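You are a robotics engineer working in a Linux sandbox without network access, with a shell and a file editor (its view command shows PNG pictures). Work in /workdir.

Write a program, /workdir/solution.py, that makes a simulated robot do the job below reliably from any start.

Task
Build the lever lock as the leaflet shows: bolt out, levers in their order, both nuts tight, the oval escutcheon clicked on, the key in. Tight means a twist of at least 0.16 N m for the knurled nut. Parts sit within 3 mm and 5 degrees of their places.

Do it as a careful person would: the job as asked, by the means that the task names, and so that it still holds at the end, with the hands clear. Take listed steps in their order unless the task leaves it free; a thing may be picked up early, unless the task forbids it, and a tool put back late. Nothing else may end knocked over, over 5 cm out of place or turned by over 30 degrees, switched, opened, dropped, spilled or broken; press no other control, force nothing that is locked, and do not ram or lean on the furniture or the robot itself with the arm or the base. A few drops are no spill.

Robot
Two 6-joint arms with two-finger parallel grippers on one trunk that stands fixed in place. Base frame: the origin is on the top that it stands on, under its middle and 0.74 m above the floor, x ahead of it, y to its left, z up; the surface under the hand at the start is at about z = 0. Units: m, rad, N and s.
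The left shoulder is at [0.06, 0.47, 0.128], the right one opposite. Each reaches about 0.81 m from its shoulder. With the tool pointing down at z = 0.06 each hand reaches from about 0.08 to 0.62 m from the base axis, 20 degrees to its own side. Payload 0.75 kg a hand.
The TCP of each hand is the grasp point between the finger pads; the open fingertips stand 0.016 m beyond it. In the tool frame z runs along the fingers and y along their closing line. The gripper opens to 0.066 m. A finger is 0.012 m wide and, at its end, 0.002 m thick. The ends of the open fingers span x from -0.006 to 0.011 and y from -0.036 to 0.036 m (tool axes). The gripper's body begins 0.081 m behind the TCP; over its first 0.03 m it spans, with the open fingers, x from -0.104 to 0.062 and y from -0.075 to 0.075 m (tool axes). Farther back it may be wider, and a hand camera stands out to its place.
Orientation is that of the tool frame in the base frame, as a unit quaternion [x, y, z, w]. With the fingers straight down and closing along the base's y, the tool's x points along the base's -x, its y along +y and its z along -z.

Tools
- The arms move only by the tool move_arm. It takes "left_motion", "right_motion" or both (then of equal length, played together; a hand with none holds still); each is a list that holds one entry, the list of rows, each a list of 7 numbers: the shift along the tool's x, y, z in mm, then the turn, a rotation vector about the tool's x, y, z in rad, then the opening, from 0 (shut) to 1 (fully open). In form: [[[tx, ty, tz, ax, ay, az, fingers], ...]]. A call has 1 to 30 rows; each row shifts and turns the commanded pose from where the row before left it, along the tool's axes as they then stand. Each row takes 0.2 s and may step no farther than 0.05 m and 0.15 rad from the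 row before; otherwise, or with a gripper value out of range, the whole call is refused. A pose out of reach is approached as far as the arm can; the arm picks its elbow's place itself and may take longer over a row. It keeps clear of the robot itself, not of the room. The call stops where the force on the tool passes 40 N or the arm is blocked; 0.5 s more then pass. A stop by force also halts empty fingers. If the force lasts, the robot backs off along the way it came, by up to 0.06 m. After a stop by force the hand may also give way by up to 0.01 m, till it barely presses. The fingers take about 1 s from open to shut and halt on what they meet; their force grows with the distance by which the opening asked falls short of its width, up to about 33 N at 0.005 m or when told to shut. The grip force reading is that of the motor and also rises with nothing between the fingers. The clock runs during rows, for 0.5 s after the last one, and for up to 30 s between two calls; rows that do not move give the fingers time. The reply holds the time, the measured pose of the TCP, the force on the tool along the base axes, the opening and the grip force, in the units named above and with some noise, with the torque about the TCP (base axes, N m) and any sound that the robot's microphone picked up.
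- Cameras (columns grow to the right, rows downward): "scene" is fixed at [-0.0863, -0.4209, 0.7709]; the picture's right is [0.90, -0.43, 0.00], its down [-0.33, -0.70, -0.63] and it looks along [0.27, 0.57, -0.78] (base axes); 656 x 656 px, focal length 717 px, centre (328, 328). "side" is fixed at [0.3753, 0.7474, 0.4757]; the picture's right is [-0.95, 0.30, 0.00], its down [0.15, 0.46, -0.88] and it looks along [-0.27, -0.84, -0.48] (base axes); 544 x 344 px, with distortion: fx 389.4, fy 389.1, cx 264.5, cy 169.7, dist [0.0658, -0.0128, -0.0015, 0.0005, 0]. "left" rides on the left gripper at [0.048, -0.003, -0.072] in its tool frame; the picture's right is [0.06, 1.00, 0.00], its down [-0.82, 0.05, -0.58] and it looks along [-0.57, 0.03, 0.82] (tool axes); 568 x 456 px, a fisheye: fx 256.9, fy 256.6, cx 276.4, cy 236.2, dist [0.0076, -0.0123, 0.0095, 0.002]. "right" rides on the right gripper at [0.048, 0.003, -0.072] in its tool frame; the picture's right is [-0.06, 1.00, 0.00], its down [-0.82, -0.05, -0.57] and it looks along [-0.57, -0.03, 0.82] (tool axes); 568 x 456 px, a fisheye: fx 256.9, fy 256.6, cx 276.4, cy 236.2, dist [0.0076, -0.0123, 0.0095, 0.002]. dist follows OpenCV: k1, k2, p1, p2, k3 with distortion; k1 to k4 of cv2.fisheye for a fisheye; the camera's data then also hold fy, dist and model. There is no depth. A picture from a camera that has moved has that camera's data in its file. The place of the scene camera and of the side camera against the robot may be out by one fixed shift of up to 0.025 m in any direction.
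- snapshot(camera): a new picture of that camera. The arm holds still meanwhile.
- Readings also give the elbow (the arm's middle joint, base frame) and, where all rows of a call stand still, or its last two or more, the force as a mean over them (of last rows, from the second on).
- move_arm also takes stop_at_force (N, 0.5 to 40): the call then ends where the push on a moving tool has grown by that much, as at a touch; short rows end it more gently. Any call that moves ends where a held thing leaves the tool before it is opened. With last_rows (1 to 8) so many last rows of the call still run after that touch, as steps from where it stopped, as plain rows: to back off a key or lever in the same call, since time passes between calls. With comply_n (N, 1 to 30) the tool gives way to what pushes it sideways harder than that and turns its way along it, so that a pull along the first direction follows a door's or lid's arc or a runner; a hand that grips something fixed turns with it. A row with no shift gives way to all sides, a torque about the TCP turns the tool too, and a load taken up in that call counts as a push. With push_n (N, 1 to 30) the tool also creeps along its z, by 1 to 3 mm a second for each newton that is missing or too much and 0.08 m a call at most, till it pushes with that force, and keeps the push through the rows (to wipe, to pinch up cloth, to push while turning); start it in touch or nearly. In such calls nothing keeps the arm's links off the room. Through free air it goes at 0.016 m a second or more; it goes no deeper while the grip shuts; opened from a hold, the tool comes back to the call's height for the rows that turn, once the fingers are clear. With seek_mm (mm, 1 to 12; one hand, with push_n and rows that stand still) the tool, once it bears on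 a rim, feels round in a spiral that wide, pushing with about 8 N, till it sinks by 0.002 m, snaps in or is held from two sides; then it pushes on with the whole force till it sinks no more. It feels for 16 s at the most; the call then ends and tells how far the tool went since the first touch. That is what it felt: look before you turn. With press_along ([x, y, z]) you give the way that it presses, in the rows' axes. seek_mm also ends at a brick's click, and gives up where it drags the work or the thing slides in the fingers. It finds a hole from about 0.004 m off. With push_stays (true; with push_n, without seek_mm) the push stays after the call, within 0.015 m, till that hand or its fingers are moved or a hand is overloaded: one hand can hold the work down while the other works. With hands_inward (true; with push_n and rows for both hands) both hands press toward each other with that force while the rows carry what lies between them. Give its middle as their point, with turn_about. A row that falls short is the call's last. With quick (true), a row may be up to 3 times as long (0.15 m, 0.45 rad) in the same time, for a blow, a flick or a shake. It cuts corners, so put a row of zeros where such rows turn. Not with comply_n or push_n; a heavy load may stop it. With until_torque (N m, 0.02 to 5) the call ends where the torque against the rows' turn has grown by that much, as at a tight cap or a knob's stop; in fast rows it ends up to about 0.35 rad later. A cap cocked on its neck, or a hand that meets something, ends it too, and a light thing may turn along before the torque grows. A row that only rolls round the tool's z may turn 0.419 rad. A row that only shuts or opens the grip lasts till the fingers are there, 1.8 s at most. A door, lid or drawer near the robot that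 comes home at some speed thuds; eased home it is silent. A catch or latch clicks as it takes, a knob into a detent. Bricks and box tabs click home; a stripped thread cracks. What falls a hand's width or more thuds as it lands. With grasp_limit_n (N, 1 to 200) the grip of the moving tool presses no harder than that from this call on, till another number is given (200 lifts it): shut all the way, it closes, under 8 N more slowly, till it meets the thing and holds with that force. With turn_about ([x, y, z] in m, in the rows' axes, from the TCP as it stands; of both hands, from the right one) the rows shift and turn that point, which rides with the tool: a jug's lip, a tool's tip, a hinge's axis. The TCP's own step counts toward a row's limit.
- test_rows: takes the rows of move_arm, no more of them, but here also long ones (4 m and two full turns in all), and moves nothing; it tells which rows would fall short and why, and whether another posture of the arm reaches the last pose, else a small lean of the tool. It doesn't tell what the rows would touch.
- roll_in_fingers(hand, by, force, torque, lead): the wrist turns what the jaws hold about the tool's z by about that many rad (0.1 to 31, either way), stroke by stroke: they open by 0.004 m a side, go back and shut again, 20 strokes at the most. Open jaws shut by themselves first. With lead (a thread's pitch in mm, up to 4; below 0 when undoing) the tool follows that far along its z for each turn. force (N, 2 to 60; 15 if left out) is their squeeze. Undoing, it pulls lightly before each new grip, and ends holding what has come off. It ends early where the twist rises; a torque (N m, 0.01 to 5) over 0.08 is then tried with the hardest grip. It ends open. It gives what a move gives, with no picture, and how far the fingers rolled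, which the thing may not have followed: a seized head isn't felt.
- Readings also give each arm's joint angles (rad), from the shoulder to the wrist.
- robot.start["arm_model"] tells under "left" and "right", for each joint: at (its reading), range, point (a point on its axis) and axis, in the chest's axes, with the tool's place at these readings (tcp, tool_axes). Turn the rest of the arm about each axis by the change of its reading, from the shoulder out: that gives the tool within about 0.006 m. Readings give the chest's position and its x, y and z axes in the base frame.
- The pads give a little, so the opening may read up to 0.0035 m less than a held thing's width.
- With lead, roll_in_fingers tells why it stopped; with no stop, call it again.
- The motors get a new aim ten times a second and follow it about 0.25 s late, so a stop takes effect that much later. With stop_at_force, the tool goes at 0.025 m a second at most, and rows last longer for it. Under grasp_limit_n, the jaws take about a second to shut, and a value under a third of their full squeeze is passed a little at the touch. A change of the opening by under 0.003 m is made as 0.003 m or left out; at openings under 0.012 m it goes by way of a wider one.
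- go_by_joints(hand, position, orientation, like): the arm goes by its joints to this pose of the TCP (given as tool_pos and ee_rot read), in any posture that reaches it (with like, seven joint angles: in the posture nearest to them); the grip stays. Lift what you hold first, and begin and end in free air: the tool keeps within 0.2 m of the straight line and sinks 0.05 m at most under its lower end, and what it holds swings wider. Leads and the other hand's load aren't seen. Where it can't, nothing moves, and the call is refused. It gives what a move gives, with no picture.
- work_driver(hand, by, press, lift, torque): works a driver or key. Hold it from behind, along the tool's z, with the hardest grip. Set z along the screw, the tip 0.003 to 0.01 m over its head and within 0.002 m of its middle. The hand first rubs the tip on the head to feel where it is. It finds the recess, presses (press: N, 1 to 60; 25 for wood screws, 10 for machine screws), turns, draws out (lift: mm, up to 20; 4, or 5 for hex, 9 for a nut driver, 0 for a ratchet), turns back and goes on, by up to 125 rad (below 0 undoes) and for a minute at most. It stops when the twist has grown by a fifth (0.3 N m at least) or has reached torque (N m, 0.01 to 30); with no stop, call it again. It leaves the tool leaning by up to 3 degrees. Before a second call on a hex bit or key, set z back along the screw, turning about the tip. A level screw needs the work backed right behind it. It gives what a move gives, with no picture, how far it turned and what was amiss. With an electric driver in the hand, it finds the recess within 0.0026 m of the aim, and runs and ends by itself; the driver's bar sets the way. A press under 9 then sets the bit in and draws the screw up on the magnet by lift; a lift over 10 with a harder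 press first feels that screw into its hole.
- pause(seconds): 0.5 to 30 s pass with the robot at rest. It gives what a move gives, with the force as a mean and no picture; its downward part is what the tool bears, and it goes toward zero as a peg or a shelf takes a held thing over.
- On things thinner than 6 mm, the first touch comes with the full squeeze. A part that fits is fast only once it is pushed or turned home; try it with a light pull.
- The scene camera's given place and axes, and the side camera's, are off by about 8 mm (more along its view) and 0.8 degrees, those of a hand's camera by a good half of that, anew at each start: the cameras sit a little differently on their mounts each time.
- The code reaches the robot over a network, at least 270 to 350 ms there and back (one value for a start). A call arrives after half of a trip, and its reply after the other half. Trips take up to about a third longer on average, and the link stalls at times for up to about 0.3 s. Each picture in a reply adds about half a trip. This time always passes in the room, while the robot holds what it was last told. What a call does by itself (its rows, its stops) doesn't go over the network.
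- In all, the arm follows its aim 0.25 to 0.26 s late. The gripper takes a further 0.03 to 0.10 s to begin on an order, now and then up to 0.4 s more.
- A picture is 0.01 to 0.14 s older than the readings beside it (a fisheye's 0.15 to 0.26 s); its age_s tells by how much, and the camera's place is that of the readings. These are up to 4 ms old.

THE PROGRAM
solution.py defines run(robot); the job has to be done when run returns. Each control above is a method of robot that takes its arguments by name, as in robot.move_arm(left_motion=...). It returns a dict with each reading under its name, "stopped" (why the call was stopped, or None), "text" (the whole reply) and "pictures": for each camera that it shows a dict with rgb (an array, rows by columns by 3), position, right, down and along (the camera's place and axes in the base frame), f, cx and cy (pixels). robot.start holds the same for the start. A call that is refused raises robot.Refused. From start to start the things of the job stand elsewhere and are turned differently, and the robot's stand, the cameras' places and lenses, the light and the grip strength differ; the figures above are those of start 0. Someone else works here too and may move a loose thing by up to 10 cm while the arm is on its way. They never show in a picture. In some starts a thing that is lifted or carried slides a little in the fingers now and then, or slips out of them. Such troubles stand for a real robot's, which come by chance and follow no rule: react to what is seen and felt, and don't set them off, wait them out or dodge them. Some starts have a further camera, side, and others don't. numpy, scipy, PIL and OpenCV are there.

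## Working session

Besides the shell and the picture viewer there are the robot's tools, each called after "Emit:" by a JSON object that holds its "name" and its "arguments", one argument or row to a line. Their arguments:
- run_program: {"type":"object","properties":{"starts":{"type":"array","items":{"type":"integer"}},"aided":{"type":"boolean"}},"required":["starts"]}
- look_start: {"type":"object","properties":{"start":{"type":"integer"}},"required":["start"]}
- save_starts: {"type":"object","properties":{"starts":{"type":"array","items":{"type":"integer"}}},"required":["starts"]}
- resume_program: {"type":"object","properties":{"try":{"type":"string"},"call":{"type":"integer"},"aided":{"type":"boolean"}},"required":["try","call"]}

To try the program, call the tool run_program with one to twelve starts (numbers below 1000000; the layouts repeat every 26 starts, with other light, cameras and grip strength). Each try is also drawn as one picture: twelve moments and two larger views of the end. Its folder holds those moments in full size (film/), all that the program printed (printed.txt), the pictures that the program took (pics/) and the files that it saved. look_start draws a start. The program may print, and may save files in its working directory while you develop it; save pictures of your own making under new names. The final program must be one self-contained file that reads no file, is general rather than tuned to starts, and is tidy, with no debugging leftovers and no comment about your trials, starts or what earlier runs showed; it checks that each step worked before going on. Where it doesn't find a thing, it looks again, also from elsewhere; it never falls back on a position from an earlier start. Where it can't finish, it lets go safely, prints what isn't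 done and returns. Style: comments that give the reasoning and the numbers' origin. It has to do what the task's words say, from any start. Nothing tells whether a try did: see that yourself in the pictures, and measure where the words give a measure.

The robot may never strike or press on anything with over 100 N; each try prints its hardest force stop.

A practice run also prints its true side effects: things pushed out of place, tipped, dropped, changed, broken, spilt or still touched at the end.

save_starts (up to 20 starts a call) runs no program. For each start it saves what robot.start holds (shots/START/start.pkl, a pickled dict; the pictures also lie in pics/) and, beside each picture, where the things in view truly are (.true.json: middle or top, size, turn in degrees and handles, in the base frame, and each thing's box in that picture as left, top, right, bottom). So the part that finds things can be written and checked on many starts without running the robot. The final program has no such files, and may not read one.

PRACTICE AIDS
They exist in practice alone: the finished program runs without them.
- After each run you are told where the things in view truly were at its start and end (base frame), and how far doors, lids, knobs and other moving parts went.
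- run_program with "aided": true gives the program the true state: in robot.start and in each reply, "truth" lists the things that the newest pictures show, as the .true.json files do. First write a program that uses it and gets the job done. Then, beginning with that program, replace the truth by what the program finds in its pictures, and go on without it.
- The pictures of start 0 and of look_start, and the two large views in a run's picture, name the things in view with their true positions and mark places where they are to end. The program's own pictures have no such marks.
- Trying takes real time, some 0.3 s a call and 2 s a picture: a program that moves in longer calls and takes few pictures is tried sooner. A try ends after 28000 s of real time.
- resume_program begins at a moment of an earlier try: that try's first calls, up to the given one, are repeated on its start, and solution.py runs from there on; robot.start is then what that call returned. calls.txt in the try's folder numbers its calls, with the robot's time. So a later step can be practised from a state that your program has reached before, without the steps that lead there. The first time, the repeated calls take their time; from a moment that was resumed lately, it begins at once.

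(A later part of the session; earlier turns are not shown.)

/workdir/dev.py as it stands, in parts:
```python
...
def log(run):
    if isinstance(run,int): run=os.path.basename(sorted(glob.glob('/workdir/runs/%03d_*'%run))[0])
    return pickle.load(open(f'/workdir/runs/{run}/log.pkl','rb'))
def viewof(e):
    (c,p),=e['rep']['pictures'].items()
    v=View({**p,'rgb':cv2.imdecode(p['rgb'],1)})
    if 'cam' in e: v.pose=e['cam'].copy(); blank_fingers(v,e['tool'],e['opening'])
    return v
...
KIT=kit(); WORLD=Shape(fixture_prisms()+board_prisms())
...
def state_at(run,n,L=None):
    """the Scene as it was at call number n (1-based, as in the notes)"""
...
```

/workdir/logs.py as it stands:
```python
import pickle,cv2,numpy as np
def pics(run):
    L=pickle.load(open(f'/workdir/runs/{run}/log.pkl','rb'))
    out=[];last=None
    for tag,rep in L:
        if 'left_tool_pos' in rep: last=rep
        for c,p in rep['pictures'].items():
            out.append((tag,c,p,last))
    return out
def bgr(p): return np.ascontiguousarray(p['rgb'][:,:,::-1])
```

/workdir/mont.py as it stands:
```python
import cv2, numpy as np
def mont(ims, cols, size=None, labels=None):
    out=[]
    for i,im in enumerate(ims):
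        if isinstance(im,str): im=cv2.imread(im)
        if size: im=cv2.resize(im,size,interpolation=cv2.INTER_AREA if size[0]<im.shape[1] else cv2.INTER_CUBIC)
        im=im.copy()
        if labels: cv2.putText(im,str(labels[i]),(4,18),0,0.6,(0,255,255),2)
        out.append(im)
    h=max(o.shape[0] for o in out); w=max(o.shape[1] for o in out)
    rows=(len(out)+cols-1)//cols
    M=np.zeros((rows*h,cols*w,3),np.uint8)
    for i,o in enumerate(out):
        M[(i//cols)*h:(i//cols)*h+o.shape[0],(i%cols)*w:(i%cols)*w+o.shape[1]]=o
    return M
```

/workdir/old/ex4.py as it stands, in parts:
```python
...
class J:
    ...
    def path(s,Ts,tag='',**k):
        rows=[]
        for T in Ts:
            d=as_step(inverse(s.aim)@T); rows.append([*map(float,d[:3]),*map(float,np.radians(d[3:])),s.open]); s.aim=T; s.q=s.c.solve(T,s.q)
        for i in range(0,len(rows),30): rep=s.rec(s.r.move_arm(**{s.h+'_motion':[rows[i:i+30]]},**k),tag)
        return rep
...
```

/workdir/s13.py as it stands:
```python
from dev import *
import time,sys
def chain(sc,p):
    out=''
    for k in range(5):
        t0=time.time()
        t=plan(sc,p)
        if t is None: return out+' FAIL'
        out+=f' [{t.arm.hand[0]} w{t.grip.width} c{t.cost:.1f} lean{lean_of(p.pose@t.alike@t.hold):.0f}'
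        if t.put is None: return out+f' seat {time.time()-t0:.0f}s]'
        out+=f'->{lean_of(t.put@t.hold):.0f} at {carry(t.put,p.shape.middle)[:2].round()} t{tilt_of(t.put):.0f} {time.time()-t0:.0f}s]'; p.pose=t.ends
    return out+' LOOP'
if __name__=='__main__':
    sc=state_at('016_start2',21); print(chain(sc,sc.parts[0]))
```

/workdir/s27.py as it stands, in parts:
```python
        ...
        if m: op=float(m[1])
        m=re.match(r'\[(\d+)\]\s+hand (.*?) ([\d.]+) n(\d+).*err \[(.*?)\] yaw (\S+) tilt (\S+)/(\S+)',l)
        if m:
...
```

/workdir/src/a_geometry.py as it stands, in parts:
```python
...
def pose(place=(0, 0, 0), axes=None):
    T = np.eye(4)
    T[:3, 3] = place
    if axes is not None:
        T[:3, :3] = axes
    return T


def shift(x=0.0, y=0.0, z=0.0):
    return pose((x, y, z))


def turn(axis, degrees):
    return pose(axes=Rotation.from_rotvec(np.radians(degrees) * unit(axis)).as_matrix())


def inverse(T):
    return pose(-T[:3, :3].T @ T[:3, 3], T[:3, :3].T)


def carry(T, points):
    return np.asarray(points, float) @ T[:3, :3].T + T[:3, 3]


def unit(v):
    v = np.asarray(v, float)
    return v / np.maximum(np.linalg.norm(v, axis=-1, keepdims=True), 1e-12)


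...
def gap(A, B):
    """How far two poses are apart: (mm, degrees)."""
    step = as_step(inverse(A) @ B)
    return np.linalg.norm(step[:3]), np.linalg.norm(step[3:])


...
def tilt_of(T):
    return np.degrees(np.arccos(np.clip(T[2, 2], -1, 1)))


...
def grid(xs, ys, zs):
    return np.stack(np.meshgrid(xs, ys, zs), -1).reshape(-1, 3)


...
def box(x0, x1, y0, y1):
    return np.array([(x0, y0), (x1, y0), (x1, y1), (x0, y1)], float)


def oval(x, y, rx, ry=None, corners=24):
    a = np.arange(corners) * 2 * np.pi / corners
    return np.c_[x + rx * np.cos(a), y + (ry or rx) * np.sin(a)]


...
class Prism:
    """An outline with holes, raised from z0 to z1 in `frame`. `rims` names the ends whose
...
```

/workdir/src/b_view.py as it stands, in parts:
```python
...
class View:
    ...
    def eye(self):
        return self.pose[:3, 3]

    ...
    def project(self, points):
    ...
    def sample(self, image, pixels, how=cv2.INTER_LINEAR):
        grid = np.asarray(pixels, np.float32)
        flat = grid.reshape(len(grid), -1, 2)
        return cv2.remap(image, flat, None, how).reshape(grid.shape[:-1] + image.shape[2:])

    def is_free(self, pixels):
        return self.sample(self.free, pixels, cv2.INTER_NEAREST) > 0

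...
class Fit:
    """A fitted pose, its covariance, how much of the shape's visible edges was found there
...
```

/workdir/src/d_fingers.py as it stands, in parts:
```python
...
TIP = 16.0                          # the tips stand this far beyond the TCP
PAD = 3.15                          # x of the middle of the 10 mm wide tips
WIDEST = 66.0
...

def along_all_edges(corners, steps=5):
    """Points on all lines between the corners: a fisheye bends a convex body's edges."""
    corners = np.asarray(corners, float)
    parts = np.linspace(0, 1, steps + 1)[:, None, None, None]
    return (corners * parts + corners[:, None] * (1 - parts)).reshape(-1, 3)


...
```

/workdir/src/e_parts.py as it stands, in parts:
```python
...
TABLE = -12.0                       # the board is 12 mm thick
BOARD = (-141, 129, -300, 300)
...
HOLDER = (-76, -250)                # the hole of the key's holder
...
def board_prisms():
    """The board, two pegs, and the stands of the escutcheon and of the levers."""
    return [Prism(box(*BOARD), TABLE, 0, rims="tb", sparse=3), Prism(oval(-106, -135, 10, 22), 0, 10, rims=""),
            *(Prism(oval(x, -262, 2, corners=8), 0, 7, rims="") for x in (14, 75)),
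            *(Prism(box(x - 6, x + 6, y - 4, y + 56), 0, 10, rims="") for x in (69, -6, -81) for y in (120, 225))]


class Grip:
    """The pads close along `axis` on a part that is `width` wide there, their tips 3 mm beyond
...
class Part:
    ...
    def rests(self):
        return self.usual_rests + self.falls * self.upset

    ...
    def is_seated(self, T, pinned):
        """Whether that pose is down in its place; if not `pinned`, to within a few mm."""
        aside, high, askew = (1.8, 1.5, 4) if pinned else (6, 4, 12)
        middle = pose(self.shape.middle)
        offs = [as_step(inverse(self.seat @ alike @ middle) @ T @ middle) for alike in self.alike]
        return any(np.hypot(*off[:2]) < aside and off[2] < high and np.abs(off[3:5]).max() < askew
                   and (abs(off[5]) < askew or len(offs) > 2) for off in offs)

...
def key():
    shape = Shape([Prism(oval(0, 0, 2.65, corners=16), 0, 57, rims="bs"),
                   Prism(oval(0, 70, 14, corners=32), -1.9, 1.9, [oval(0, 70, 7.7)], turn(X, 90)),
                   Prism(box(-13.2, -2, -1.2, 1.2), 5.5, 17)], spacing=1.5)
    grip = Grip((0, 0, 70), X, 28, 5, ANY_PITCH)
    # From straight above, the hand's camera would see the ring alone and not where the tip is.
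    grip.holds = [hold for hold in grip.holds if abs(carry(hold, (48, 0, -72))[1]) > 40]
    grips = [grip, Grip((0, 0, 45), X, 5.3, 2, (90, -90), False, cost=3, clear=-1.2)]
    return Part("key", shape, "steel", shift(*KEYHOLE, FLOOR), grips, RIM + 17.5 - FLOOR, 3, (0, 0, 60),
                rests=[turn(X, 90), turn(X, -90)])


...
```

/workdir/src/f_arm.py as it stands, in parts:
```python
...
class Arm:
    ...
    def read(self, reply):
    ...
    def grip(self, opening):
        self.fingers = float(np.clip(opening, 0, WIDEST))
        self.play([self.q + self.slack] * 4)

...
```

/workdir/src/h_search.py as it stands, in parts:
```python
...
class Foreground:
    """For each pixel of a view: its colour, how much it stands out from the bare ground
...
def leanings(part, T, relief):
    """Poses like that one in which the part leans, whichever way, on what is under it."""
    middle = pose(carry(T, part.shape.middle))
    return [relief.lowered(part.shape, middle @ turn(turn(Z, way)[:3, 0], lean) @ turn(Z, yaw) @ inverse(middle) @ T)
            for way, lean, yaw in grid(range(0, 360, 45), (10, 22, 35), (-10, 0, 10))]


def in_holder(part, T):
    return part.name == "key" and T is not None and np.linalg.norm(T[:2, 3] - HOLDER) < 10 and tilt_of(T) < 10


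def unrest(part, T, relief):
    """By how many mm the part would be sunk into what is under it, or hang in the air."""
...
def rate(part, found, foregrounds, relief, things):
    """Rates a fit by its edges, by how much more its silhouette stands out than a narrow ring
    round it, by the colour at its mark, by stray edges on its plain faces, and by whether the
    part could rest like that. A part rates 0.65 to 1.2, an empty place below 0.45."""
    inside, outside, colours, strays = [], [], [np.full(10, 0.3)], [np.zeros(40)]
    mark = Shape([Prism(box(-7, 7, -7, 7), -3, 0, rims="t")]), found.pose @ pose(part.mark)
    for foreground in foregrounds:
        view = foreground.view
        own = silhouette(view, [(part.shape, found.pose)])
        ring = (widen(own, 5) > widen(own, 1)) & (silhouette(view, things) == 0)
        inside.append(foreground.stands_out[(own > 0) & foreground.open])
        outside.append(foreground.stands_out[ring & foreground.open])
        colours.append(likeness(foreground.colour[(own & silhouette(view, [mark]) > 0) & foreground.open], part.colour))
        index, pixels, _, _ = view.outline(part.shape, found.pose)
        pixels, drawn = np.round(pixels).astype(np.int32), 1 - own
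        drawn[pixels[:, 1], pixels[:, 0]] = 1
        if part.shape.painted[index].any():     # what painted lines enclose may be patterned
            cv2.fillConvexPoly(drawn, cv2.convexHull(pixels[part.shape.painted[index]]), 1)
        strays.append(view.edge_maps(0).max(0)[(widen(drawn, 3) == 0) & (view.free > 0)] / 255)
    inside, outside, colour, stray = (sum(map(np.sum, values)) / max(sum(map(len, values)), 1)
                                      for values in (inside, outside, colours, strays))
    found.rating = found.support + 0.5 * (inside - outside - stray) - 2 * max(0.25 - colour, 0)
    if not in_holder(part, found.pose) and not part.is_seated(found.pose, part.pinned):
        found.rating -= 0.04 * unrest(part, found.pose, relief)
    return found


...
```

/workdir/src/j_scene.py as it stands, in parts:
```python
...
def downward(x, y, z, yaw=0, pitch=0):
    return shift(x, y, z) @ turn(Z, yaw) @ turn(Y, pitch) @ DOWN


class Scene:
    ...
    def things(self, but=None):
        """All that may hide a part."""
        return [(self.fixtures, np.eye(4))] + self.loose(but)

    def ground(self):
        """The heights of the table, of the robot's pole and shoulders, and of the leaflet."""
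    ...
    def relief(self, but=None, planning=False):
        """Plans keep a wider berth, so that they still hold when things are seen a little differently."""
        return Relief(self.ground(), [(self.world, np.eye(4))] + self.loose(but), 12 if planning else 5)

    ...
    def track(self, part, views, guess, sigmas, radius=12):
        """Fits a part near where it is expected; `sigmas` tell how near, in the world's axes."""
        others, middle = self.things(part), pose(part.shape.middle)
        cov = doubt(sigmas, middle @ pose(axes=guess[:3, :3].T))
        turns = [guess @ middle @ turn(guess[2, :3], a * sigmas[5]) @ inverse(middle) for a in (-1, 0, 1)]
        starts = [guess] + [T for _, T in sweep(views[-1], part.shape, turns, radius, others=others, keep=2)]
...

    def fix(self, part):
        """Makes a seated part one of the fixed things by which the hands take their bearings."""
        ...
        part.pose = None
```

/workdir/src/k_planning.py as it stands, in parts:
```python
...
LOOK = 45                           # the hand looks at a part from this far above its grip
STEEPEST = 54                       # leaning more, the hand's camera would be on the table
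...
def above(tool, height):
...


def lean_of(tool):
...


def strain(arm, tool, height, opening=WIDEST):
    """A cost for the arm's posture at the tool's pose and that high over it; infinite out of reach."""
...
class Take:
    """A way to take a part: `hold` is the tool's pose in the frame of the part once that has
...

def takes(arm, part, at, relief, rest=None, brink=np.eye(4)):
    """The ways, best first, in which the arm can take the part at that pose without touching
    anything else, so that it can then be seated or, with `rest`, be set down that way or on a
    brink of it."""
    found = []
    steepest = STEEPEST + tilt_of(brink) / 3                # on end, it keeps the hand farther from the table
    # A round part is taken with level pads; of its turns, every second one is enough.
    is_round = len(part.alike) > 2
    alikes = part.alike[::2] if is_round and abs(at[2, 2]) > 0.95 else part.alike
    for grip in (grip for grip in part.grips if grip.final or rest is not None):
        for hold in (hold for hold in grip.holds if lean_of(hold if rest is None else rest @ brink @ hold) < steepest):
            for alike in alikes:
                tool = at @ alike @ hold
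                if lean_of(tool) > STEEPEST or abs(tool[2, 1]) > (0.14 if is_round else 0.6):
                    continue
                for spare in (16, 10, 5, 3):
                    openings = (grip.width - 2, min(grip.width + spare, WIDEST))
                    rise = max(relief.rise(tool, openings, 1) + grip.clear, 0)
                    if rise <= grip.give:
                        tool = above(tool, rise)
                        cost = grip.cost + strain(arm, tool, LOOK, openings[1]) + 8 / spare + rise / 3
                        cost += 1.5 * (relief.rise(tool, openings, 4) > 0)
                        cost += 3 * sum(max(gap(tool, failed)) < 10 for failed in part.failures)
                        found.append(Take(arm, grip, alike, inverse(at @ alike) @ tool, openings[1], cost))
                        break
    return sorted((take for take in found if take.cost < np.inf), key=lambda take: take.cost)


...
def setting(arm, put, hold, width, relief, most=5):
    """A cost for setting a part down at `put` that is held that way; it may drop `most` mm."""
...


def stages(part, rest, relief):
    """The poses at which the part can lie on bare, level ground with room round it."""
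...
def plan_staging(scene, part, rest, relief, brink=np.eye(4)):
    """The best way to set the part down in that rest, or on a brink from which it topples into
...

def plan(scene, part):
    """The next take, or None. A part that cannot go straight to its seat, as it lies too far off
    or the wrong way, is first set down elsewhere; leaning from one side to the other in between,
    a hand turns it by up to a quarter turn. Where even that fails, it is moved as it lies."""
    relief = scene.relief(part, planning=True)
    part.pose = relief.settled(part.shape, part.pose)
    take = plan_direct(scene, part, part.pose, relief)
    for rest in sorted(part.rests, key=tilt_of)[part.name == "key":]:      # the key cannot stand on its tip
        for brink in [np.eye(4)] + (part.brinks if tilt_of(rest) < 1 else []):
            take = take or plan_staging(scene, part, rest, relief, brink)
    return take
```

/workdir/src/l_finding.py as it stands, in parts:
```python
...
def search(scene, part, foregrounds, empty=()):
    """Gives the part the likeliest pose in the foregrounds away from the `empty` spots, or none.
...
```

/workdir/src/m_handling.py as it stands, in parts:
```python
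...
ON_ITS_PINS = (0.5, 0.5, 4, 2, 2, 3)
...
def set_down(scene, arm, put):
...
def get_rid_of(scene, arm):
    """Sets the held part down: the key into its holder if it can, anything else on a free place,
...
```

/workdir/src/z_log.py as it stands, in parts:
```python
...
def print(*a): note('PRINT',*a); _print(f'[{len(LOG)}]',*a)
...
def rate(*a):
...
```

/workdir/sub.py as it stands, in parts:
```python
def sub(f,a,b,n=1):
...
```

View /workdir/v/a.png

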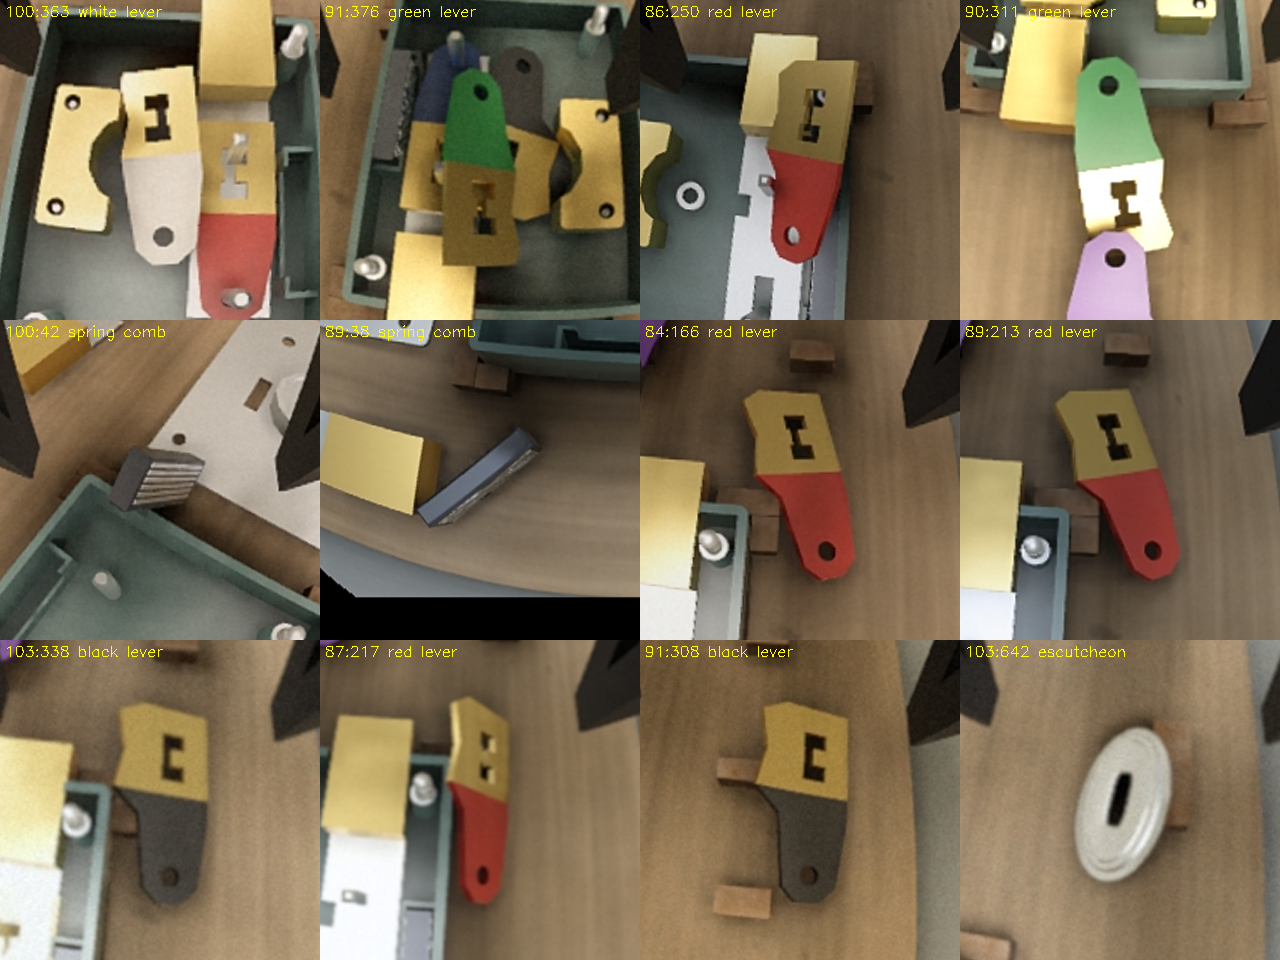

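```bash
cd /workdir && awk '/===== black/,/===== green/' runs/024_start91/notes.txt | grep -E 'examine|inspect|search|Trouble|track|DROP|check_seat' | tail -22 | cut -c1-200; echo; awk '/===== spring/,/===== ward/' runs/024_start89/notes.txt | grep -E 'examine|inspect|search|Trouble|track|DROP|check_seat' | tail -22 | cut -c1-200
```

```text
[305] PRINT Trouble: the left hand was stopped on its way
[308]   examine black lever at [ 82. 153.  13.] 1 [(1.19, 25), (1.19, 25), (1.18, 25), (0.67, 157)] | err [0.5 0.4 0.2] yaw 0.4 tilt 25.2/25
[308] inspect black lever True [ 87.5 166.4   8.2] y-1 t25
[310]   track black lever 0.86 n201 d [-0.07  0.55 -1.07 -0.2   0.38  0.01] | err [ 0.   1.  -0.3] yaw 0.5 tilt 25.6/25
[312]   track black lever 0.84 n200 d [ 0.03 -0.37  0.39  0.27 -0.03 -0.09] | err [0.3 0.6 0.1] yaw 0.3 tilt 25.6/25
[317] PRINT Trouble: the grip missed the black lever
[321]   examine black lever at [ 91. 153.   8.] 1 [(1.16, 22), (1.14, 23), (1.14, 23), (1.14, 23)] | err [ 1.   1.  -0.5] yaw 0.8 tilt 22.9/24
[321] inspect black lever True [ 91.  167.    7.5] y22 t23
[323]   track black lever 0.86 n201 d [-0.21  0.02 -0.01 -0.05  0.33  0.02] | err [0.8 0.9 0.3] yaw 0.9 tilt 23.2/24
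[325]   track black lever 0.78 n199 d [-0.36 -0.37 -0.25  0.15  0.2  -0.04] | err [0.6 0.4 0.3] yaw 0.8 tilt 23.5/24
[333] PRINT Trouble: the left hand was stopped on its way
[336]   examine black lever at [103. 158.   8.] 1 [(1.01, 27), (1.01, 27), (1.01, 27), (0.97, 27)] | err [0.1 0.1 0.4] yaw 1.1 tilt 27.9/28
[336] inspect black lever True [ 90.1 169.1   9.4] y44 t28
[338]   track black lever 0.87 n201 d [ 0.01  0.33  0.03 -0.2   0.4   0.02] | err [-0.1  0.3  0.6] yaw 1.2 tilt 28.2/28
[340]   track black lever 0.81 n192 d [-0.16 -0.01 -0.45  0.12  0.03 -0.05] | err [-0.3  0.1  0.3] yaw 1.1 tilt 28.3/28
[350] PRINT Trouble: the left hand was stopped
[354]   examine black lever at [ 23. -20.  33.] 1 [(0.55, 0), (0.55, 2), (0.55, 0), (0.48, 179)] | err [21.8  0.6  2.3] yaw 7.6 tilt 0.6/22
[357]   examine black lever at [ 23. -20.  33.] 2 [(0.51, 0), (0.27, 13), (0.26, 17), (0.24, 5)] | err [21.8  0.7  2.1] yaw 7.5 tilt 0.3/22
[360]   examine black lever at [ 23. -20.  33.] 3 [(0.51, 0), (0.37, 171), (0.33, 170), (0.21, 4)] | err [21.7  0.7  1.9] yaw 7.5 tilt 0.3/22
[360] inspect black lever True [18.7 -8.3 11.9] y-1 t0
[360] -- check_seat
[361]   track black lever 0.63 n188 d [-0.04 -0.32 -2.42  0.38  0.29 -0.56] | err [21.7  0.7  2.5] yaw 7.4 tilt 0.5/22

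[21]   examine spring comb at [172.  -2.  -1.] 1 [(1.04, 0), (1.04, 0), (0.59, 90), (0.56, 89)] | err [0.6 0.9 0.7] yaw 0.7 tilt 0.2/0
[21] inspect spring comb True [171.6  -1.1  -1.3] y135 t0
[23]   track spring comb 0.72 n163 d [-0.48  0.31  1.66  0.14  0.44 -0.19] | err [0.6 0.4 1.2] yaw 0.5 tilt 0.5/0
[26]   track spring comb 0.68 n165 d [-0.64 -0.35  0.19  0.08  0.9  -0.04] | err [1.3 0.3 1.4] yaw 0.5 tilt 0.9/0
[33] DROP spring comb [53.1 -9.4 48.2] y9 t1
[35] PRINT Trouble: the left hand was stopped on its way
[38]   examine spring comb at [ 53. -10.  13.] 1 [(0.19, 9), (0.13, 84), (0.1, 89), (0.09, 67)] | err [-49.   45.    2.2] yaw 131.9 tilt 9.2/180
[41]   examine spring comb at [ 53. -10.  13.] 2 [(0.62, 6), (0.59, 8), (0.51, 8), (0.45, 9)] | err [-48.4  46.1   3.6] yaw 132.0 tilt 6.5/180
[41] inspect spring comb True [42.6 -8.9 13.6] y0 t7
[41] PRINT Trouble: no way to take the spring comb
[44]   examine spring comb at [43. -9. 14.] 1 [(0.85, 7), (0.85, 0), (0.84, 0), (0.84, 0)] | err [-47.8  45.3   4.9] yaw 132.0 tilt 7.1/180
[44] inspect spring comb True [43.2 -9.7 14.9] y0 t7
[44] PRINT Trouble: no way to take the spring comb
[47]   examine spring comb at [ 43. -10.  15.] 1 [(0.83, 0), (0.82, 7), (0.82, 1), (0.82, 6)] | err [-47.7  46.2   3. ] yaw 131.9 tilt 0.4/180
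[47] inspect spring comb True [43.3 -8.8 13. ] y-0 t0
[47] -- check_seat
[48]   track spring comb 0.83 n77 d [ 0.31  0.1  -2.14 -0.95  0.42 -0.23] | err [-47.9  45.3   0.4] yaw 131.8 tilt 1.0/180
```

```bash
cd /workdir && cat src/b_view.py
```

```text
# --------------------------------------------------------------------------------------
# Pictures, and fitting a shape's edges to them
# --------------------------------------------------------------------------------------

class View:
    """One picture with its lens and the camera's pose (right, down, along)."""

    def __init__(self, picture):
        self.rgb = picture["rgb"].astype(np.float32)
        axes = np.column_stack([picture["right"], picture["down"], picture["along"]])
        self.pose = pose(1000 * np.asarray(picture["position"]), Rotation.from_matrix(axes).as_matrix())
        self.focal = np.array([picture["f"], picture.get("fy", picture["f"])])
        self.centre = np.array([picture["cx"], picture["cy"]])
        self.fisheye = picture.get("model") == "fisheye"
        self.dist = np.asarray(picture.get("dist", np.zeros(5)), float)
        self.smoothed = cv2.GaussianBlur(self.rgb, (0, 0), 0.6)
        self.maps = {}
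        self.free = np.ones(self.rgb.shape[:2], np.uint8)      # 0 where nothing can be seen
        if self.fisheye:
            self.free[:] = 0                                    # the lens fills a circle only
            cv2.circle(self.free, tuple(int(c) for c in self.centre), 272, 1, -1)
        self.free[:3] = self.free[-3:] = self.free[:, :3] = self.free[:, -3:] = 0

    @property
    def eye(self):
        return self.pose[:3, 3]

    def bend(self, angle):
        return angle * np.polyval(np.r_[self.dist[3::-1], 1], angle ** 2)

    def project(self, points):
        P = (np.asarray(points, float) - self.eye) @ self.pose[:3, :3]
        if self.fisheye:
            r = np.maximum(np.hypot(P[..., 0], P[..., 1]), 1e-9)
            flat = P[..., :2] * (self.bend(np.minimum(np.arctan2(r, P[..., 2]), 1.6)) / r)[..., None]
        else:
            flat = P[..., :2] / np.maximum(P[..., 2:], 1e-3)
            r2 = np.minimum((flat ** 2).sum(-1, keepdims=True), 2)
            flat = flat * (1 + self.dist[0] * r2 + self.dist[1] * r2 ** 2)
        return flat * self.focal + self.centre

    def rays(self, pixels):
        flat = (np.asarray(pixels, float) - self.centre) / self.focal
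        r = np.maximum(np.linalg.norm(flat, axis=-1, keepdims=True), 1e-9)
        if self.fisheye:
            table = np.linspace(0, 1.6, 400)
            angle = np.interp(r, self.bend(table), table)
        else:
            table = np.linspace(0, 1.4, 400)
            angle = np.arctan(np.interp(r, table * (1 + self.dist[0] * table ** 2 + self.dist[1] * table ** 4), table))
        return np.concatenate([flat / r * np.sin(angle), np.cos(angle)], -1) @ self.pose[:3, :3].T

    def on_level(self, pixels, z):
        rays = self.rays(pixels)
        return self.eye + rays * (z - self.eye[2]) / np.minimum(rays[..., 2:], -1e-3)

    def sample(self, image, pixels, how=cv2.INTER_LINEAR):
        grid = np.asarray(pixels, np.float32)
        flat = grid.reshape(len(grid), -1, 2)
        return cv2.remap(image, flat, None, how).reshape(grid.shape[:-1] + image.shape[2:])

    def is_free(self, pixels):
        return self.sample(self.free, pixels, cv2.INTER_NEAREST) > 0

    def edge_maps(self, spread):
        """Edge strength (0 to 255) in eight directions, each widened by `spread` pixels."""
        if spread not in self.maps:
            level = self.smoothed.mean(2) + 40
            gx, gy = (cv2.Sobel(self.smoothed, cv2.CV_32F, i, 1 - i, scale=1 / 8) / level[..., None]
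                      for i in (1, 0))
            xx, xy, yy = (gx * gx).mean(2), (gx * gy).mean(2), (gy * gy).mean(2)
            strength = np.sqrt(np.hypot(xx - yy, 2 * xy))
            strength = strength ** 2 / (strength ** 2 + 0.035 ** 2) * self.free
            angle = np.arctan2(2 * xy, xx - yy)
            maps = []
            for k in range(8):
                along = strength * np.maximum(np.cos(angle - k * np.pi / 4), 0) ** 2
                maps.append(cv2.GaussianBlur(widen(along.astype(np.float32), spread), (0, 0), 0.4 + spread / 2))
            self.maps[spread] = (255 * np.array(maps) + 0.5).astype(np.uint8)
        return self.maps[spread]

    def outline(self, shape, T, others=()):
        """The shape's visible samples: their indices, pixels, normals in the picture and weights."""
        index = np.flatnonzero(shape.seen_from(carry(inverse(T), self.eye)))
        points = carry(T, shape.points[index])
        pixels = self.project(points)
        keep = self.is_free(pixels) if len(index) else np.zeros(0, bool)
        lifted = points + 0.5 * unit(self.eye - points)
        for other, place in others:
            back = inverse(place)
            keep[keep] = ~other.hides(carry(back, lifted[keep]), carry(back, self.eye))
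        index, points, pixels = index[keep], points[keep], pixels[keep]
        tangents = shape.tangents[index] @ T[:3, :3].T
        along = unit(self.project(points + 0.2 * tangents) - pixels)
        broadside = np.linalg.norm(np.cross(tangents, unit(self.eye - points)), axis=1)
        return index, pixels, along[:, ::-1] * (1, -1), shape.weights[index] * broadside

    def matches(self, outline, slides, spread):
        """For each slide of an outline over the picture (one for all its samples, or one for
        each), the weight of the samples that lie on edges."""
        _, pixels, normals, weights = outline
        maps, stride = self.edge_maps(spread), len(pixels) // 200 + 1
        way = np.round(np.arctan2(normals[::stride, 1], normals[::stride, 0]) * 8 / np.pi).astype(int) % 8
        at = np.round(pixels[::stride] + slides.reshape(len(slides), -1, 2)[:, ::stride]).astype(int)
        at = np.clip(at, 0, (maps.shape[2] - 1, maps.shape[1] - 1))
        return maps[way, at[..., 1], at[..., 0]] @ weights[::stride] * stride / 255

    def trace(self, pixels, normals, reach):
        """Looks `reach` pixels to both sides of each pixel for the likeliest edge. Gives its
        offset, its strength (0 to 1) and which way it turns brighter."""
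        steps = np.arange(-reach - 1.5, reach + 1.6, 0.5)
        along = normals[:, ::-1] * (1, -1)
        line = pixels[:, None] + normals[:, None] * steps[:, None]
        profile = sum(self.sample(self.smoothed, line + k * along[:, None]) for k in (-1, 0, 1)) / 3
        slope = profile[:, 2:] - profile[:, :-2]
        steep = np.sqrt((slope ** 2).mean(2))
        strength = steep / (profile[:, 1:-1].mean(2) + 40)
        strength = strength ** 2 / (strength ** 2 + 0.03 ** 2) * self.is_free(line[:, 1:-1])
        peak = (steep[:, 1:-1] >= steep[:, :-2]) & (steep[:, 1:-1] > steep[:, 2:])
        merit = peak * strength[:, 1:-1] * steep[:, 1:-1] ** 0.3 * np.exp(-(steps[2:-2] / (reach + 0.5)) ** 2)
        rows, best = np.arange(len(pixels)), merit.argmax(1) + 1
        left, mid, right = (steep[rows, best + k] for k in (-1, 0, 1))
        offset = steps[best + 1] + 0.25 * np.clip((right - left) / np.maximum(2 * mid - left - right, 1e-6), -1, 1)
        found = strength[rows, best] * (merit.max(1) > 0)
        return offset, found, slope[rows, best].mean(1) / np.maximum(mid, 1e-6)

    def evidence(self, shape, T, others):
        """How many pixels more of the shape's edges are found than chance, which finds 0.4 of
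        them, would give. Edges that fall together in the picture count once."""
        index, pixels, normals, weights = self.outline(shape, T, others)
        if not len(index):
            return 0.0
        offset, found, _ = self.trace(pixels, normals, 1.5)
        lengths = weights * shape.spacing * self.focal[0] / np.linalg.norm(carry(T, shape.points[index]) - self.eye, axis=1)
        apart = pixels[:, None] - pixels
        near = np.exp(-((apart * normals).sum(2) / 2.5) ** 2 - (cross2(apart, normals) / 5) ** 2) * (normals @ normals.T) ** 8
        crowd = near @ lengths / (5 * np.sqrt(np.pi))
        return (lengths / np.maximum(crowd, 1)) @ (found * np.exp(-(offset / 1.2) ** 2) - 0.4)


class Fit:
    """A fitted pose, its covariance, how much of the shape's visible edges was found there
    (0 to 1), and how many samples that rests on."""

    def __init__(self, T, cov, support=0.0, count=0.0):
        self.pose, self.cov, self.support, self.count = T, cov, support, count
        self.rating = support


def fit(shape, start, views, cov, reaches=(4, 3, 2, 1.5), prior=None, others=()):
    """Moves the shape till its edges lie on those in the pictures. `cov` tells how far, in the
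    shape's own axes, the pose is expected to differ from `prior`. A seventh unknown takes up
    glare, which makes bright faces look a fraction of a pixel wider all round."""
    T, glare = start, 0.0
    prior = start if prior is None else prior
    pull = np.eye(7) / 0.4 ** 2
    pull[:6, :6] = np.linalg.inv(cov)
    for reach in reaches:
        traces = []
        for view in views:
            index, pixels, normals, weights = view.outline(shape, T, others)
            if len(index):
                offset, found, sign = view.trace(pixels, normals, reach)
                aims = (pixels * normals).sum(1) + offset
                traces.append((view, shape.points[index], normals, aims, weights, found, sign))
        if not traces:
            return Fit(prior, cov)
        for _ in range(3):
            H, g = pull.copy(), -pull @ np.r_[as_step(inverse(prior) @ T), glare]
            support = count = 0.0
            for view, points, normals, aims, weights, found, sign in traces:
                at = (view.project(carry(T, points + 0.05 * np.eye(4, 3)[:, None])) * normals).sum(2)
                across = (at[:3] - at[3]).T / 0.05
                J = np.c_[across, np.radians(np.cross(points, across)), -sign]
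                miss = aims - at[3] + glare * sign
                # Neighbouring samples err together, so each counts as if it were off by a pixel.
                w = weights * found / (1 + (miss / (0.3 * reach + 0.1)) ** 2) ** 2
                H += J.T @ (J * w[:, None])
                g += J.T @ (w * miss)
                support += (weights * found * np.exp(-(miss / 1.2) ** 2)).sum()
                count += weights.sum()
            step = np.linalg.solve(H, g)
            T, glare = T @ as_pose(step[:6]), glare + step[6]
    return Fit(T, np.linalg.inv(H)[:6, :6], support / max(count, 1e-6), count)


def sweep(view, shape, poses, radius, spread=2, others=(), keep=4):
    """Slides the shape, at each of the poses, up to `radius` pixels over the picture. Gives the
    best (score, pose); a slide is taken as a swing of the pose about the camera."""
    steps = np.arange(-(radius // spread) * spread, radius + 1, spread)
    slides = grid(steps, steps, [0])[:, :2]
    results = []
    for T in poses:
        outline = _, pixels, _, weights = view.outline(shape, T, others)
        if len(pixels) < 8:
            continue
        scores = view.matches(outline, slides, spread) / weights.sum()
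        middle = pixels.mean(0)
        a, b = view.rays(np.array([middle, middle + slides[scores.argmax()]]))
        swing = pose(axes=Rotation.from_rotvec(np.cross(a, b)).as_matrix())
        results.append((scores.max(), pose(view.eye) @ swing @ pose(-view.eye) @ T))
    return sorted(results, key=lambda result: -result[0])[:keep]


def slide(views, shape, T, radius):
    """Slides the shape level by up to `radius` mm, in all views at once; gives the best (score, pose)."""
    steps = np.linspace(-radius, radius, 13)
    shifts, middle = grid(steps, steps, [0]), carry(T, shape.middle)
    scores, count = 0, 10
    for view in views:
        outline = view.outline(shape, T)
        if len(outline[0]):
            spread = int(np.clip(round(0.8 * radius / 6 * view.focal[0] / np.linalg.norm(view.eye - middle)), 1, 4))
            scores = scores + view.matches(outline, view.project(middle + shifts) - view.project(middle), spread)
            count += outline[3].sum()
    return np.max(scores) / count, pose(shifts[np.argmax(scores)]) @ T
```

```bash
cd /workdir && cat > s32.py <<'E'
# colour at the mark of seated comb / levers, and teal of the case
from dev import *
import re
out=[]
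for d in sorted(glob.glob('runs/02[234]_*')):
    run=os.path.basename(d); L=log(run); N=open(d+'/notes.txt').read().split('\n'); sc=None
    for i,l in enumerate(N):
        if '-- check_seat' not in l: continue
        n=int(l[1:l.index(']')]); 
        if n>=len(L) or 'cam' not in L[n]: continue
        e=L[n]; name=e['tag']
        if not ('lever' in name or name in('spring comb','bolt')): continue
        tr=[x for x in N[i:i+6] if 'track' in x][:1]
        if not tr or 'err' not in tr[0]: continue
        err=np.array(re.search(r'err \[(.*?)\]',tr[0])[1].split(),float)
        if np.abs(err).max()>4: continue
        if sc is None: sc=state_at(run,n+1,L); g=sc.ground()
        v=viewof(e); f=Foreground(v,g); p=[p for p in KIT if p.name==name][0]
        def col(P):
            px=v.project(P); ok=v.is_free(px); return np.median(v.sample(f.colour,px)[ok],0) if ok.sum()>3 else np.full(3,np.nan)
        if name=='spring comb':
            out.append((run,'teal',col(grid(range(0,20,3),range(-20,20,4),[3]))))
            out.append((run,name,col(carry(p.seat,grid([-2,0,2],range(-15,16,3),[19])))))
        elif name=='bolt': out.append((run,'plate',col(carry(p.seat,grid([-9,-7,7,9],range(8,22,2),[4])))))
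        else: out.append((run,name,col(carry(p.seat,grid(range(-6,7,2),range(7,20,2),[2.5])))))
    del L
pickle.dump(out,open('col.pkl','wb'))
for k in dict.fromkeys(o[1] for o in out):
    c=np.array([o[2] for o in out if o[1]==k]); print(k,len(c),np.isnan(c[:,0]).sum(),np.nanmin(c,0),np.nanmedian(c,0),np.nanmax(c,0))
E
time python3 s32.py
```

```text
teal 24 0 [-0.37 -0.17 -0.01] [-0.2  -0.15 -0.  ] [-0.04 -0.1   0.02]
spring comb 24 0 [-0.92 -0.03 -0.12] [-0.4  -0.02 -0.09] [-0.14  0.   -0.06]
plate 27 10 [ 0.49 -0.07 -0.14] [ 0.62 -0.01 -0.06] [0.74 0.03 0.  ]
red lever 22 0 [-0.08  0.33 -0.02] [0.14 0.43 0.  ] [0.32 0.63 0.04]
white lever 24 0 [ 0.45  0.   -0.07] [ 0.54  0.02 -0.02] [0.71 0.05 0.02]
blue lever 24 0 [-0.41 -0.41 -0.53] [ 0.21 -0.11 -0.29] [ 0.43 -0.05 -0.21]
black lever 23 0 [-0.63  0.02 -0.04] [-0.06  0.03 -0.02] [0.09 0.06 0.02]
green lever 22 0 [-0.69 -0.67  0.14] [ 0.09 -0.29  0.23] [ 0.33 -0.17  0.53]
purple lever 24 0 [-0.6   0.12 -0.54] [ 0.24  0.19 -0.33] [ 0.41  0.38 -0.23]
real	2m34.480s
user	2m31.398s
sys	0m2.637s
```

```bash
cd /workdir && rm -rf old/src_024 && cp -r src old/src_024 && cat > ed.py <<'E'
from sub import sub
sub('e_','''    return [Prism(box(*BOARD), TABLE, 0, rims="tb", sparse=3), Prism(oval(-106, -135, 10, 22), 0, 10, rims=""),
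            *(Prism(oval(x, -262, 2, corners=8), 0, 7, rims="") for x in (14, 75)),
            *(Prism(box(x - 6, x + 6, y - 4, y + 56), 0, 10, rims="") for x in (69, -6, -81) for y in (120, 225))]
''','''    stands = [block + (x, y) for block in (box(-8, 10.5, 5, 15), box(-12, 12, 51.5, 59.5))
              for x in (69, -6, -81) for y in (120, 225)] + [box(-113.5, -99.3, -155, -115)]
    return [Prism(box(*BOARD), TABLE, 0, rims="tb", sparse=3), *(Prism(block, 0, 10, rims="") for block in stands),
            *(Prism(oval(x, -262, 2, corners=8), 0, 7, rims="") for x in (14, 75))]
''')
sub('e_','''                rests=[turn(X, 90), turn(X, -90)])
''','''                rests=[turn(X, 90), turn(X, -90)], falls=[turn(Y, -90), turn(Y, 81)])
''')
sub('h_','(10, 22, 35), (-10, 0, 10))]','(10, 22, 35, 50, 65), (-10, 0, 10))]')
sub('h_','''    found.rating = found.support + 0.5 * (inside - outside - stray) - 2 * max(0.25 - colour, 0)
    if not in_holder(part, found.pose) and not part.is_seated(found.pose, part.pinned):
        found.rating -= 0.04 * unrest(part, found.pose, relief)
''','''    # An empty seat can show the same edges as a filled one, so there the colour counts double.
    seated = part.is_seated(found.pose, part.pinned)
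    found.rating = found.support + 0.5 * (inside - outside - stray) - (4 if seated else 2) * max(0.25 - colour, 0)
    if not seated and not in_holder(part, found.pose):
        found.rating -= 0.04 * unrest(part, found.pose, relief)
''')
sub('d_','''def along_all_edges(''','''def pinch(points, margin):
    """How pads that are larger by the margin all round would shut on points in the tool frame: the
    opening then, the y of its middle, and the angle between their closing line and what they touch."""
    back = TIP + margin - points[:, 2]
    met = (back > 0) & (points[:, 0] > -1.8 - margin - 0.35 * back) & (points[:, 0] < 8.1 + margin + 0.2 * back)
    if not met.any():
        return 0, 0, 90
    outward = [side * points[met, 1] - 0.1 * back[met] for side in (1, -1)]
    (a, one), (b, other) = ((out.max(), points[met][out > out.max() - 0.3].mean(0)) for out in outward)
    return a + b, (a - b) / 2, np.degrees(np.arccos(min(unit(one - other)[1], 1)))


def along_all_edges(''')
sub('k_','''                if lean_of(tool) > STEEPEST or abs(tool[2, 1]) > (0.14 if is_round else 0.6):
                    continue
                for spare in (16, 10, 5, 3):
                    openings = (grip.width - 2, min(grip.width + spare, WIDEST))
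                    rise = max(relief.rise(tool, openings, 1) + grip.clear, 0)
                    if rise <= grip.give:
                        tool = above(tool, rise)
                        cost = grip.cost + strain(arm, tool, LOOK, openings[1]) + 8 / spare + rise / 3
                        cost += 1.5 * (relief.rise(tool, openings, 4) > 0)
                        cost += 3 * sum(max(gap(tool, failed)) < 10 for failed in part.failures)
''','''                if lean_of(tool) > STEEPEST or abs(tool[2, 1]) > (0.14 if is_round or grip.clear < 0 else 0.6):
                    continue
                for spare in (16, 10, 5, 3):
                    openings = (grip.width - 2, min(grip.width + spare, WIDEST))
                    touch = relief.rise(tool, openings, 1)
                    rise = max(touch + grip.clear, 0)
                    if rise <= grip.give and (grip.clear > 0 or bite(part, at, tool, touch)[0] > grip.width - 3):
                        tool = above(tool, rise)
                        cost = grip.cost + strain(arm, tool, LOOK, openings[1]) + 8 / spare + rise / 3
                        cost += 1.5 * (relief.rise(tool, openings, 4) > 0) + wariness(part, tool)
''')
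sub('k_','''    # A round part is taken with level pads; of its turns, every second one is enough.
''','''    # Round parts and thin ones are taken with level pads. Of a round one's turns, every second will do.
''')
sub('k_','''def takes(arm,''','''def bite(part, at, tool, rise):
    """How the pads, if the hand has to rise that much, meet the part with 0.7 mm to spare."""
    return pinch(carry(inverse(above(tool, max(rise, 0))) @ at, part.shape.skin), -0.7)


def wariness(part, tool):
    """A cost for a grip like those that have failed; after two, it is not tried again."""
    return (0, 3, np.inf)[min(sum(max(gap(tool, failed)) < 12 for failed in part.failures), 2)]


def takes(arm,''')
sub('k_','''def plan(scene, part):
    """The next take, or None. A part that cannot go straight to its seat, as it lies too far off
    or the wrong way, is first set down elsewhere; leaning from one side to the other in between,
    a hand turns it by up to a quarter turn. Where even that fails, it is moved as it lies."""
''','''def plan_clearing(scene, part, relief):
    """For a part that lies askew or hemmed in: the best grip from above, at any turn and any place
    along it, at which the pads meet two opposite sides of it. It serves to get it into the open."""
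    options = []
    for yaw, pitch, roll in grid(range(0, 360, 10), (0, 25, -25), (0, 20, -20)):
        axes = downward(*part.middle, yaw, pitch) @ turn(X, roll)
        points = carry(inverse(axes) @ part.pose, part.shape.skin)
        for x in np.arange(points[:, 0].min() + 4, points[:, 0].max() - 3, 4):
            place = np.array([x - PAD, 0, points[np.abs(points[:, 0] - x) < 5, 2].max() + 2 - TIP])
            outer, place[1], _ = pinch(points - place, 2)
            tool = axes @ pose(place)
            for spare in (spare for spare in (12, 6, 3) if outer + spare < WIDEST):
                touch = relief.rise(tool, (outer - 3, outer + spare), 1)
                width, _, askew = bite(part, part.pose, tool, touch)
                if width > max(outer - 2.5, 3) and askew < 35:
                    cost = outer - width + askew / 10 + abs(x) / 15 + 8 / spare + (pitch ** 2 + 2 * roll ** 2) / 600
                    options.append((cost, above(tool, max(touch - 1.2, 0)), width, outer + spare))
                    break
    found = (Take(arm, Grip((0, 0, 0), Y, width, 0, final=False, clear=-1.2), np.eye(4), inverse(part.pose) @ tool, opening,
                  cost + strain(arm, tool, LOOK, opening) + wariness(part, tool) + 2 * (arm is scene.right))
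             for cost, tool, width, opening in sorted(options, key=lambda option: option[0]) for arm in scene.arms)
    return min(itertools.islice((take for take in found if take.cost < np.inf), 40), key=lambda take: take.cost, default=None)


def plan(scene, part):
    """The next take, or None. A part that cannot go straight to its seat, as it lies too far off
    or the wrong way, is first set down elsewhere; leaning from one side to the other in between,
    a hand turns it by up to a quarter turn. Where even that fails, it is moved as it lies."""
''')
sub('k_','''            take = take or plan_staging(scene, part, rest, relief, brink)
    return take
''','''            take = take or plan_staging(scene, part, rest, relief, brink)
    return take or plan_clearing(scene, part, relief)
''')
E
python3 ed.py && cat sub.py && cat s26.py
```

```text
def sub(f,a,b,n=1):
    import glob
    f=glob.glob('/workdir/src/'+f+'*')[0]
    s=open(f).read(); assert s.count(a)>=1,(f,a); assert n==0 or s.count(a)==1,('many',f,a); open(f,'w').write(s.replace(a,b))
from s13 import *
rng=np.random.default_rng(int(sys.argv[2]))
run=sys.argv[1]
for name,rest in [('green lever',0),('green lever',180),('red lever',180),('escutcheon',0),('escutcheon',180),('key',90),('bolt',172),('nut',39),('cap',0)]:
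  for rep in range(2):
    sc,V,TR=offline(run); sc.leaflet,P=pickle.load(open('v/%s.pkl'%run,'rb'))
    for p,T in zip(sc.parts,P): p.pose=T
    for p in sc.parts:
        if p.name==name: break
        p.pose=p.seat
        if p.name=='cap': sc.fix(p)
    p.upset=True; p.pose=None; r=sc.relief(p)
    while True:
        spot=rng.uniform((-130,-290),(120,290)); R=turn(Z,rng.uniform(0,360))@(turn(Y,39) if name=='nut' else turn(X,rest))
        T=p.lying(R,spot,0)
        if r.under(carry(T,p.shape.skin),3).max()<=0 and beyond_board(carry(T,p.shape.middle))<-10: break
    p.pose=T
    print(name,rest,spot.round(),'y%.0f'%yaw_of(R),chain(sc,p),flush=True)
```

```bash
cd /workdir && cat > ed.py <<'E'
from sub import sub
sub('m_','''        if take.put is None:
            return take.arm
        set_down(scene, take.arm, take.put)
        part.pose = take.ends
''','''        if take.put is not None:
            set_down(scene, take.arm, take.put)
            part.pose = take.ends
        elif take.grip.final:
            return take.arm
        else:
            part.upset = True
            get_rid_of(scene, take.arm)
''')
sub('m_','''    if part.name == "key" and strain(arm, shift(*HOLDER) @ arm.hold, 40) < np.inf:
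''','''    if part.name == "key" and lean_of(arm.hold) < 65 and strain(arm, shift(*HOLDER) @ arm.hold, 40) < np.inf:
''')
sub('m_','''    turned = pose(axes=part.pose[:3, :3])
    options = [(setting(arm, put, arm.hold, arm.width, relief, 15) + gap(put, part.pose)[1] / 30 + extra, put)
               for rest, extra in [(rest, 0) for rest in part.rests[part.name == "key":]] + [(turned, 8)]
               for put in stages(part, rest, relief)]
''','''    rests, turned = part.usual_rests[1:] if part.name == "key" else part.rests, pose(axes=part.pose[:3, :3])
    left = min((turned @ inverse(rest) for rest in rests), key=tilt_of)
    tipped = turn(np.cross(left[:3, 2], Z), min(tilt_of(left), 25)) @ turned       # so that it topples flat
    options = [(setting(arm, put, arm.hold, arm.width, relief, 15) + gap(put, part.pose)[1] / 30 + extra, put)
               for rest, extra in [(rest, 0) for rest in rests] + [(tipped, 4), (turned, 10)]
               for put in stages(part, rest, relief)]
''')
sub('n_','''    for _ in range(8):
        try:
''','''    for _ in range(12):
        try:
''')
E
python3 ed.py && cat > s33.py <<'E'
# rating of truly seated parts, and of the next part's phantom, in the check_seat pictures
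from dev import *
import re
out=[]
for d in sorted(glob.glob('runs/02[234]_*'))[int(sys.argv[1])::2]:
    run=os.path.basename(d); L=log(run); N=open(d+'/notes.txt').read().split('\n')
    for i,l in enumerate(N):
        if '-- check_seat' not in l: continue
        n=int(l[1:l.index(']')]); 
        if n>=len(L) or 'cam' not in L[n]: continue
        e=L[n]; name=e['tag']
        tr=[x for x in N[i:i+6] if 'track' in x][:1]
        if not tr or 'err' not in tr[0]: continue
        err=np.array(re.search(r'err \[(.*?)\]',tr[0])[1].split(),float)
        k,T,s=e['fits'][0]
        if np.abs(err).max()>4 or not KIT[k].is_seated(T,KIT[k].pinned): continue
        if 'sc' not in dir() or scrun!=run: sc=state_at(run,n+1,L); scrun=run; g=sc.ground(); fixed=False
        for p,P in zip(sc.parts,e['parts']): p.pose=P
        if k>9 and not fixed: sc.fix(sc.parts[9]); fixed=True
        v=viewof(e); f=Foreground(v,g); p=sc.parts[k]
        r=rate(p,Fit(T,None,s),[f],None,sc.things(p)).rating; ph=None
        p.pose=p.seat
        if 2<=k<8:
            q=sc.parts[k+1]; fo=sc.track(q,[v],q.seat,ON_ITS_PINS,8)
            if q.is_seated(fo.pose,True): ph=(round(fo.support,2),round(rate(q,fo,[f],None,sc.things(q)).rating,2))
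        out.append((run,n,name,s,r,ph))
    del L
pickle.dump(out,open('col%s.pkl'%sys.argv[1],'wb'))
E
(python3 s33.py 0 & python3 s33.py 1; wait) && python3 - <<'E'
import pickle,numpy as np
o=pickle.load(open('/workdir/col0.pkl','rb'))+pickle.load(open('/workdir/col1.pkl','rb'))
for k in dict.fromkeys(x[2] for x in o):
    a=[x for x in o if x[2]==k]; print(k,len(a),'sup',np.sort([x[3] for x in a])[:3].round(2),'rating',np.sort([x[4] for x in a])[[0,1,2,3,len(a)//2]].round(2),'next phantom',sorted([tuple(map(float,x[5])) for x in a if x[5]],key=lambda t:-t[1])[:3])
E
```

```text
spring comb 23 sup [0.54 0.55 0.56] rating [0.22 0.41 0.48 0.51 0.56] next phantom []
ward block 26 sup [0.82 0.84 0.86] rating [1.07 1.27 1.29 1.3  1.39] next phantom []
bolt 26 sup [0.78 0.83 0.85] rating [1.06 1.13 1.14 1.14 1.26] next phantom [(0.44, 0.87), (0.41, 0.87), (0.43, 0.87)]
red lever 22 sup [0.76 0.77 0.79] rating [1.16 1.19 1.2  1.21 1.25] next phantom [(0.65, 0.35), (0.71, 0.33), (0.72, 0.3)]
white lever 24 sup [0.56 0.58 0.59] rating [0.95 0.96 1.01 1.03 1.1 ] next phantom [(0.72, 0.17), (0.69, 0.15), (0.69, 0.13)]
blue lever 24 sup [0.7  0.71 0.72] rating [0.82 0.99 1.09 1.11 1.17] next phantom [(0.74, 0.27), (0.71, 0.22), (0.74, 0.21)]
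black lever 23 sup [0.73 0.75 0.75] rating [1.1  1.15 1.16 1.16 1.2 ] next phantom [(0.86, 0.3), (0.76, 0.2), (0.76, 0.2)]
green lever 22 sup [0.58 0.61 0.61] rating [0.31 0.73 0.76 0.83 1.17] next phantom [(0.76, 0.2), (0.76, 0.2), (0.69, 0.16)]
purple lever 24 sup [0.69 0.72 0.72] rating [0.45 1.12 1.12 1.15 1.22] next phantom []
cap 28 sup [0.6  0.64 0.67] rating [0.79 0.82 0.83 0.83 0.9 ] next phantom []
nut 47 sup [0.64 0.66 0.68] rating [0.66 0.68 0.7  0.71 0.99] next phantom []
escutcheon 47 sup [0.57 0.59 0.59] rating [0.9  1.07 1.09 1.09 1.29] next phantom []
key 19 sup [0.44 0.49 0.53] rating [0.78 0.82 0.85 0.94 0.97] next phantom []
```

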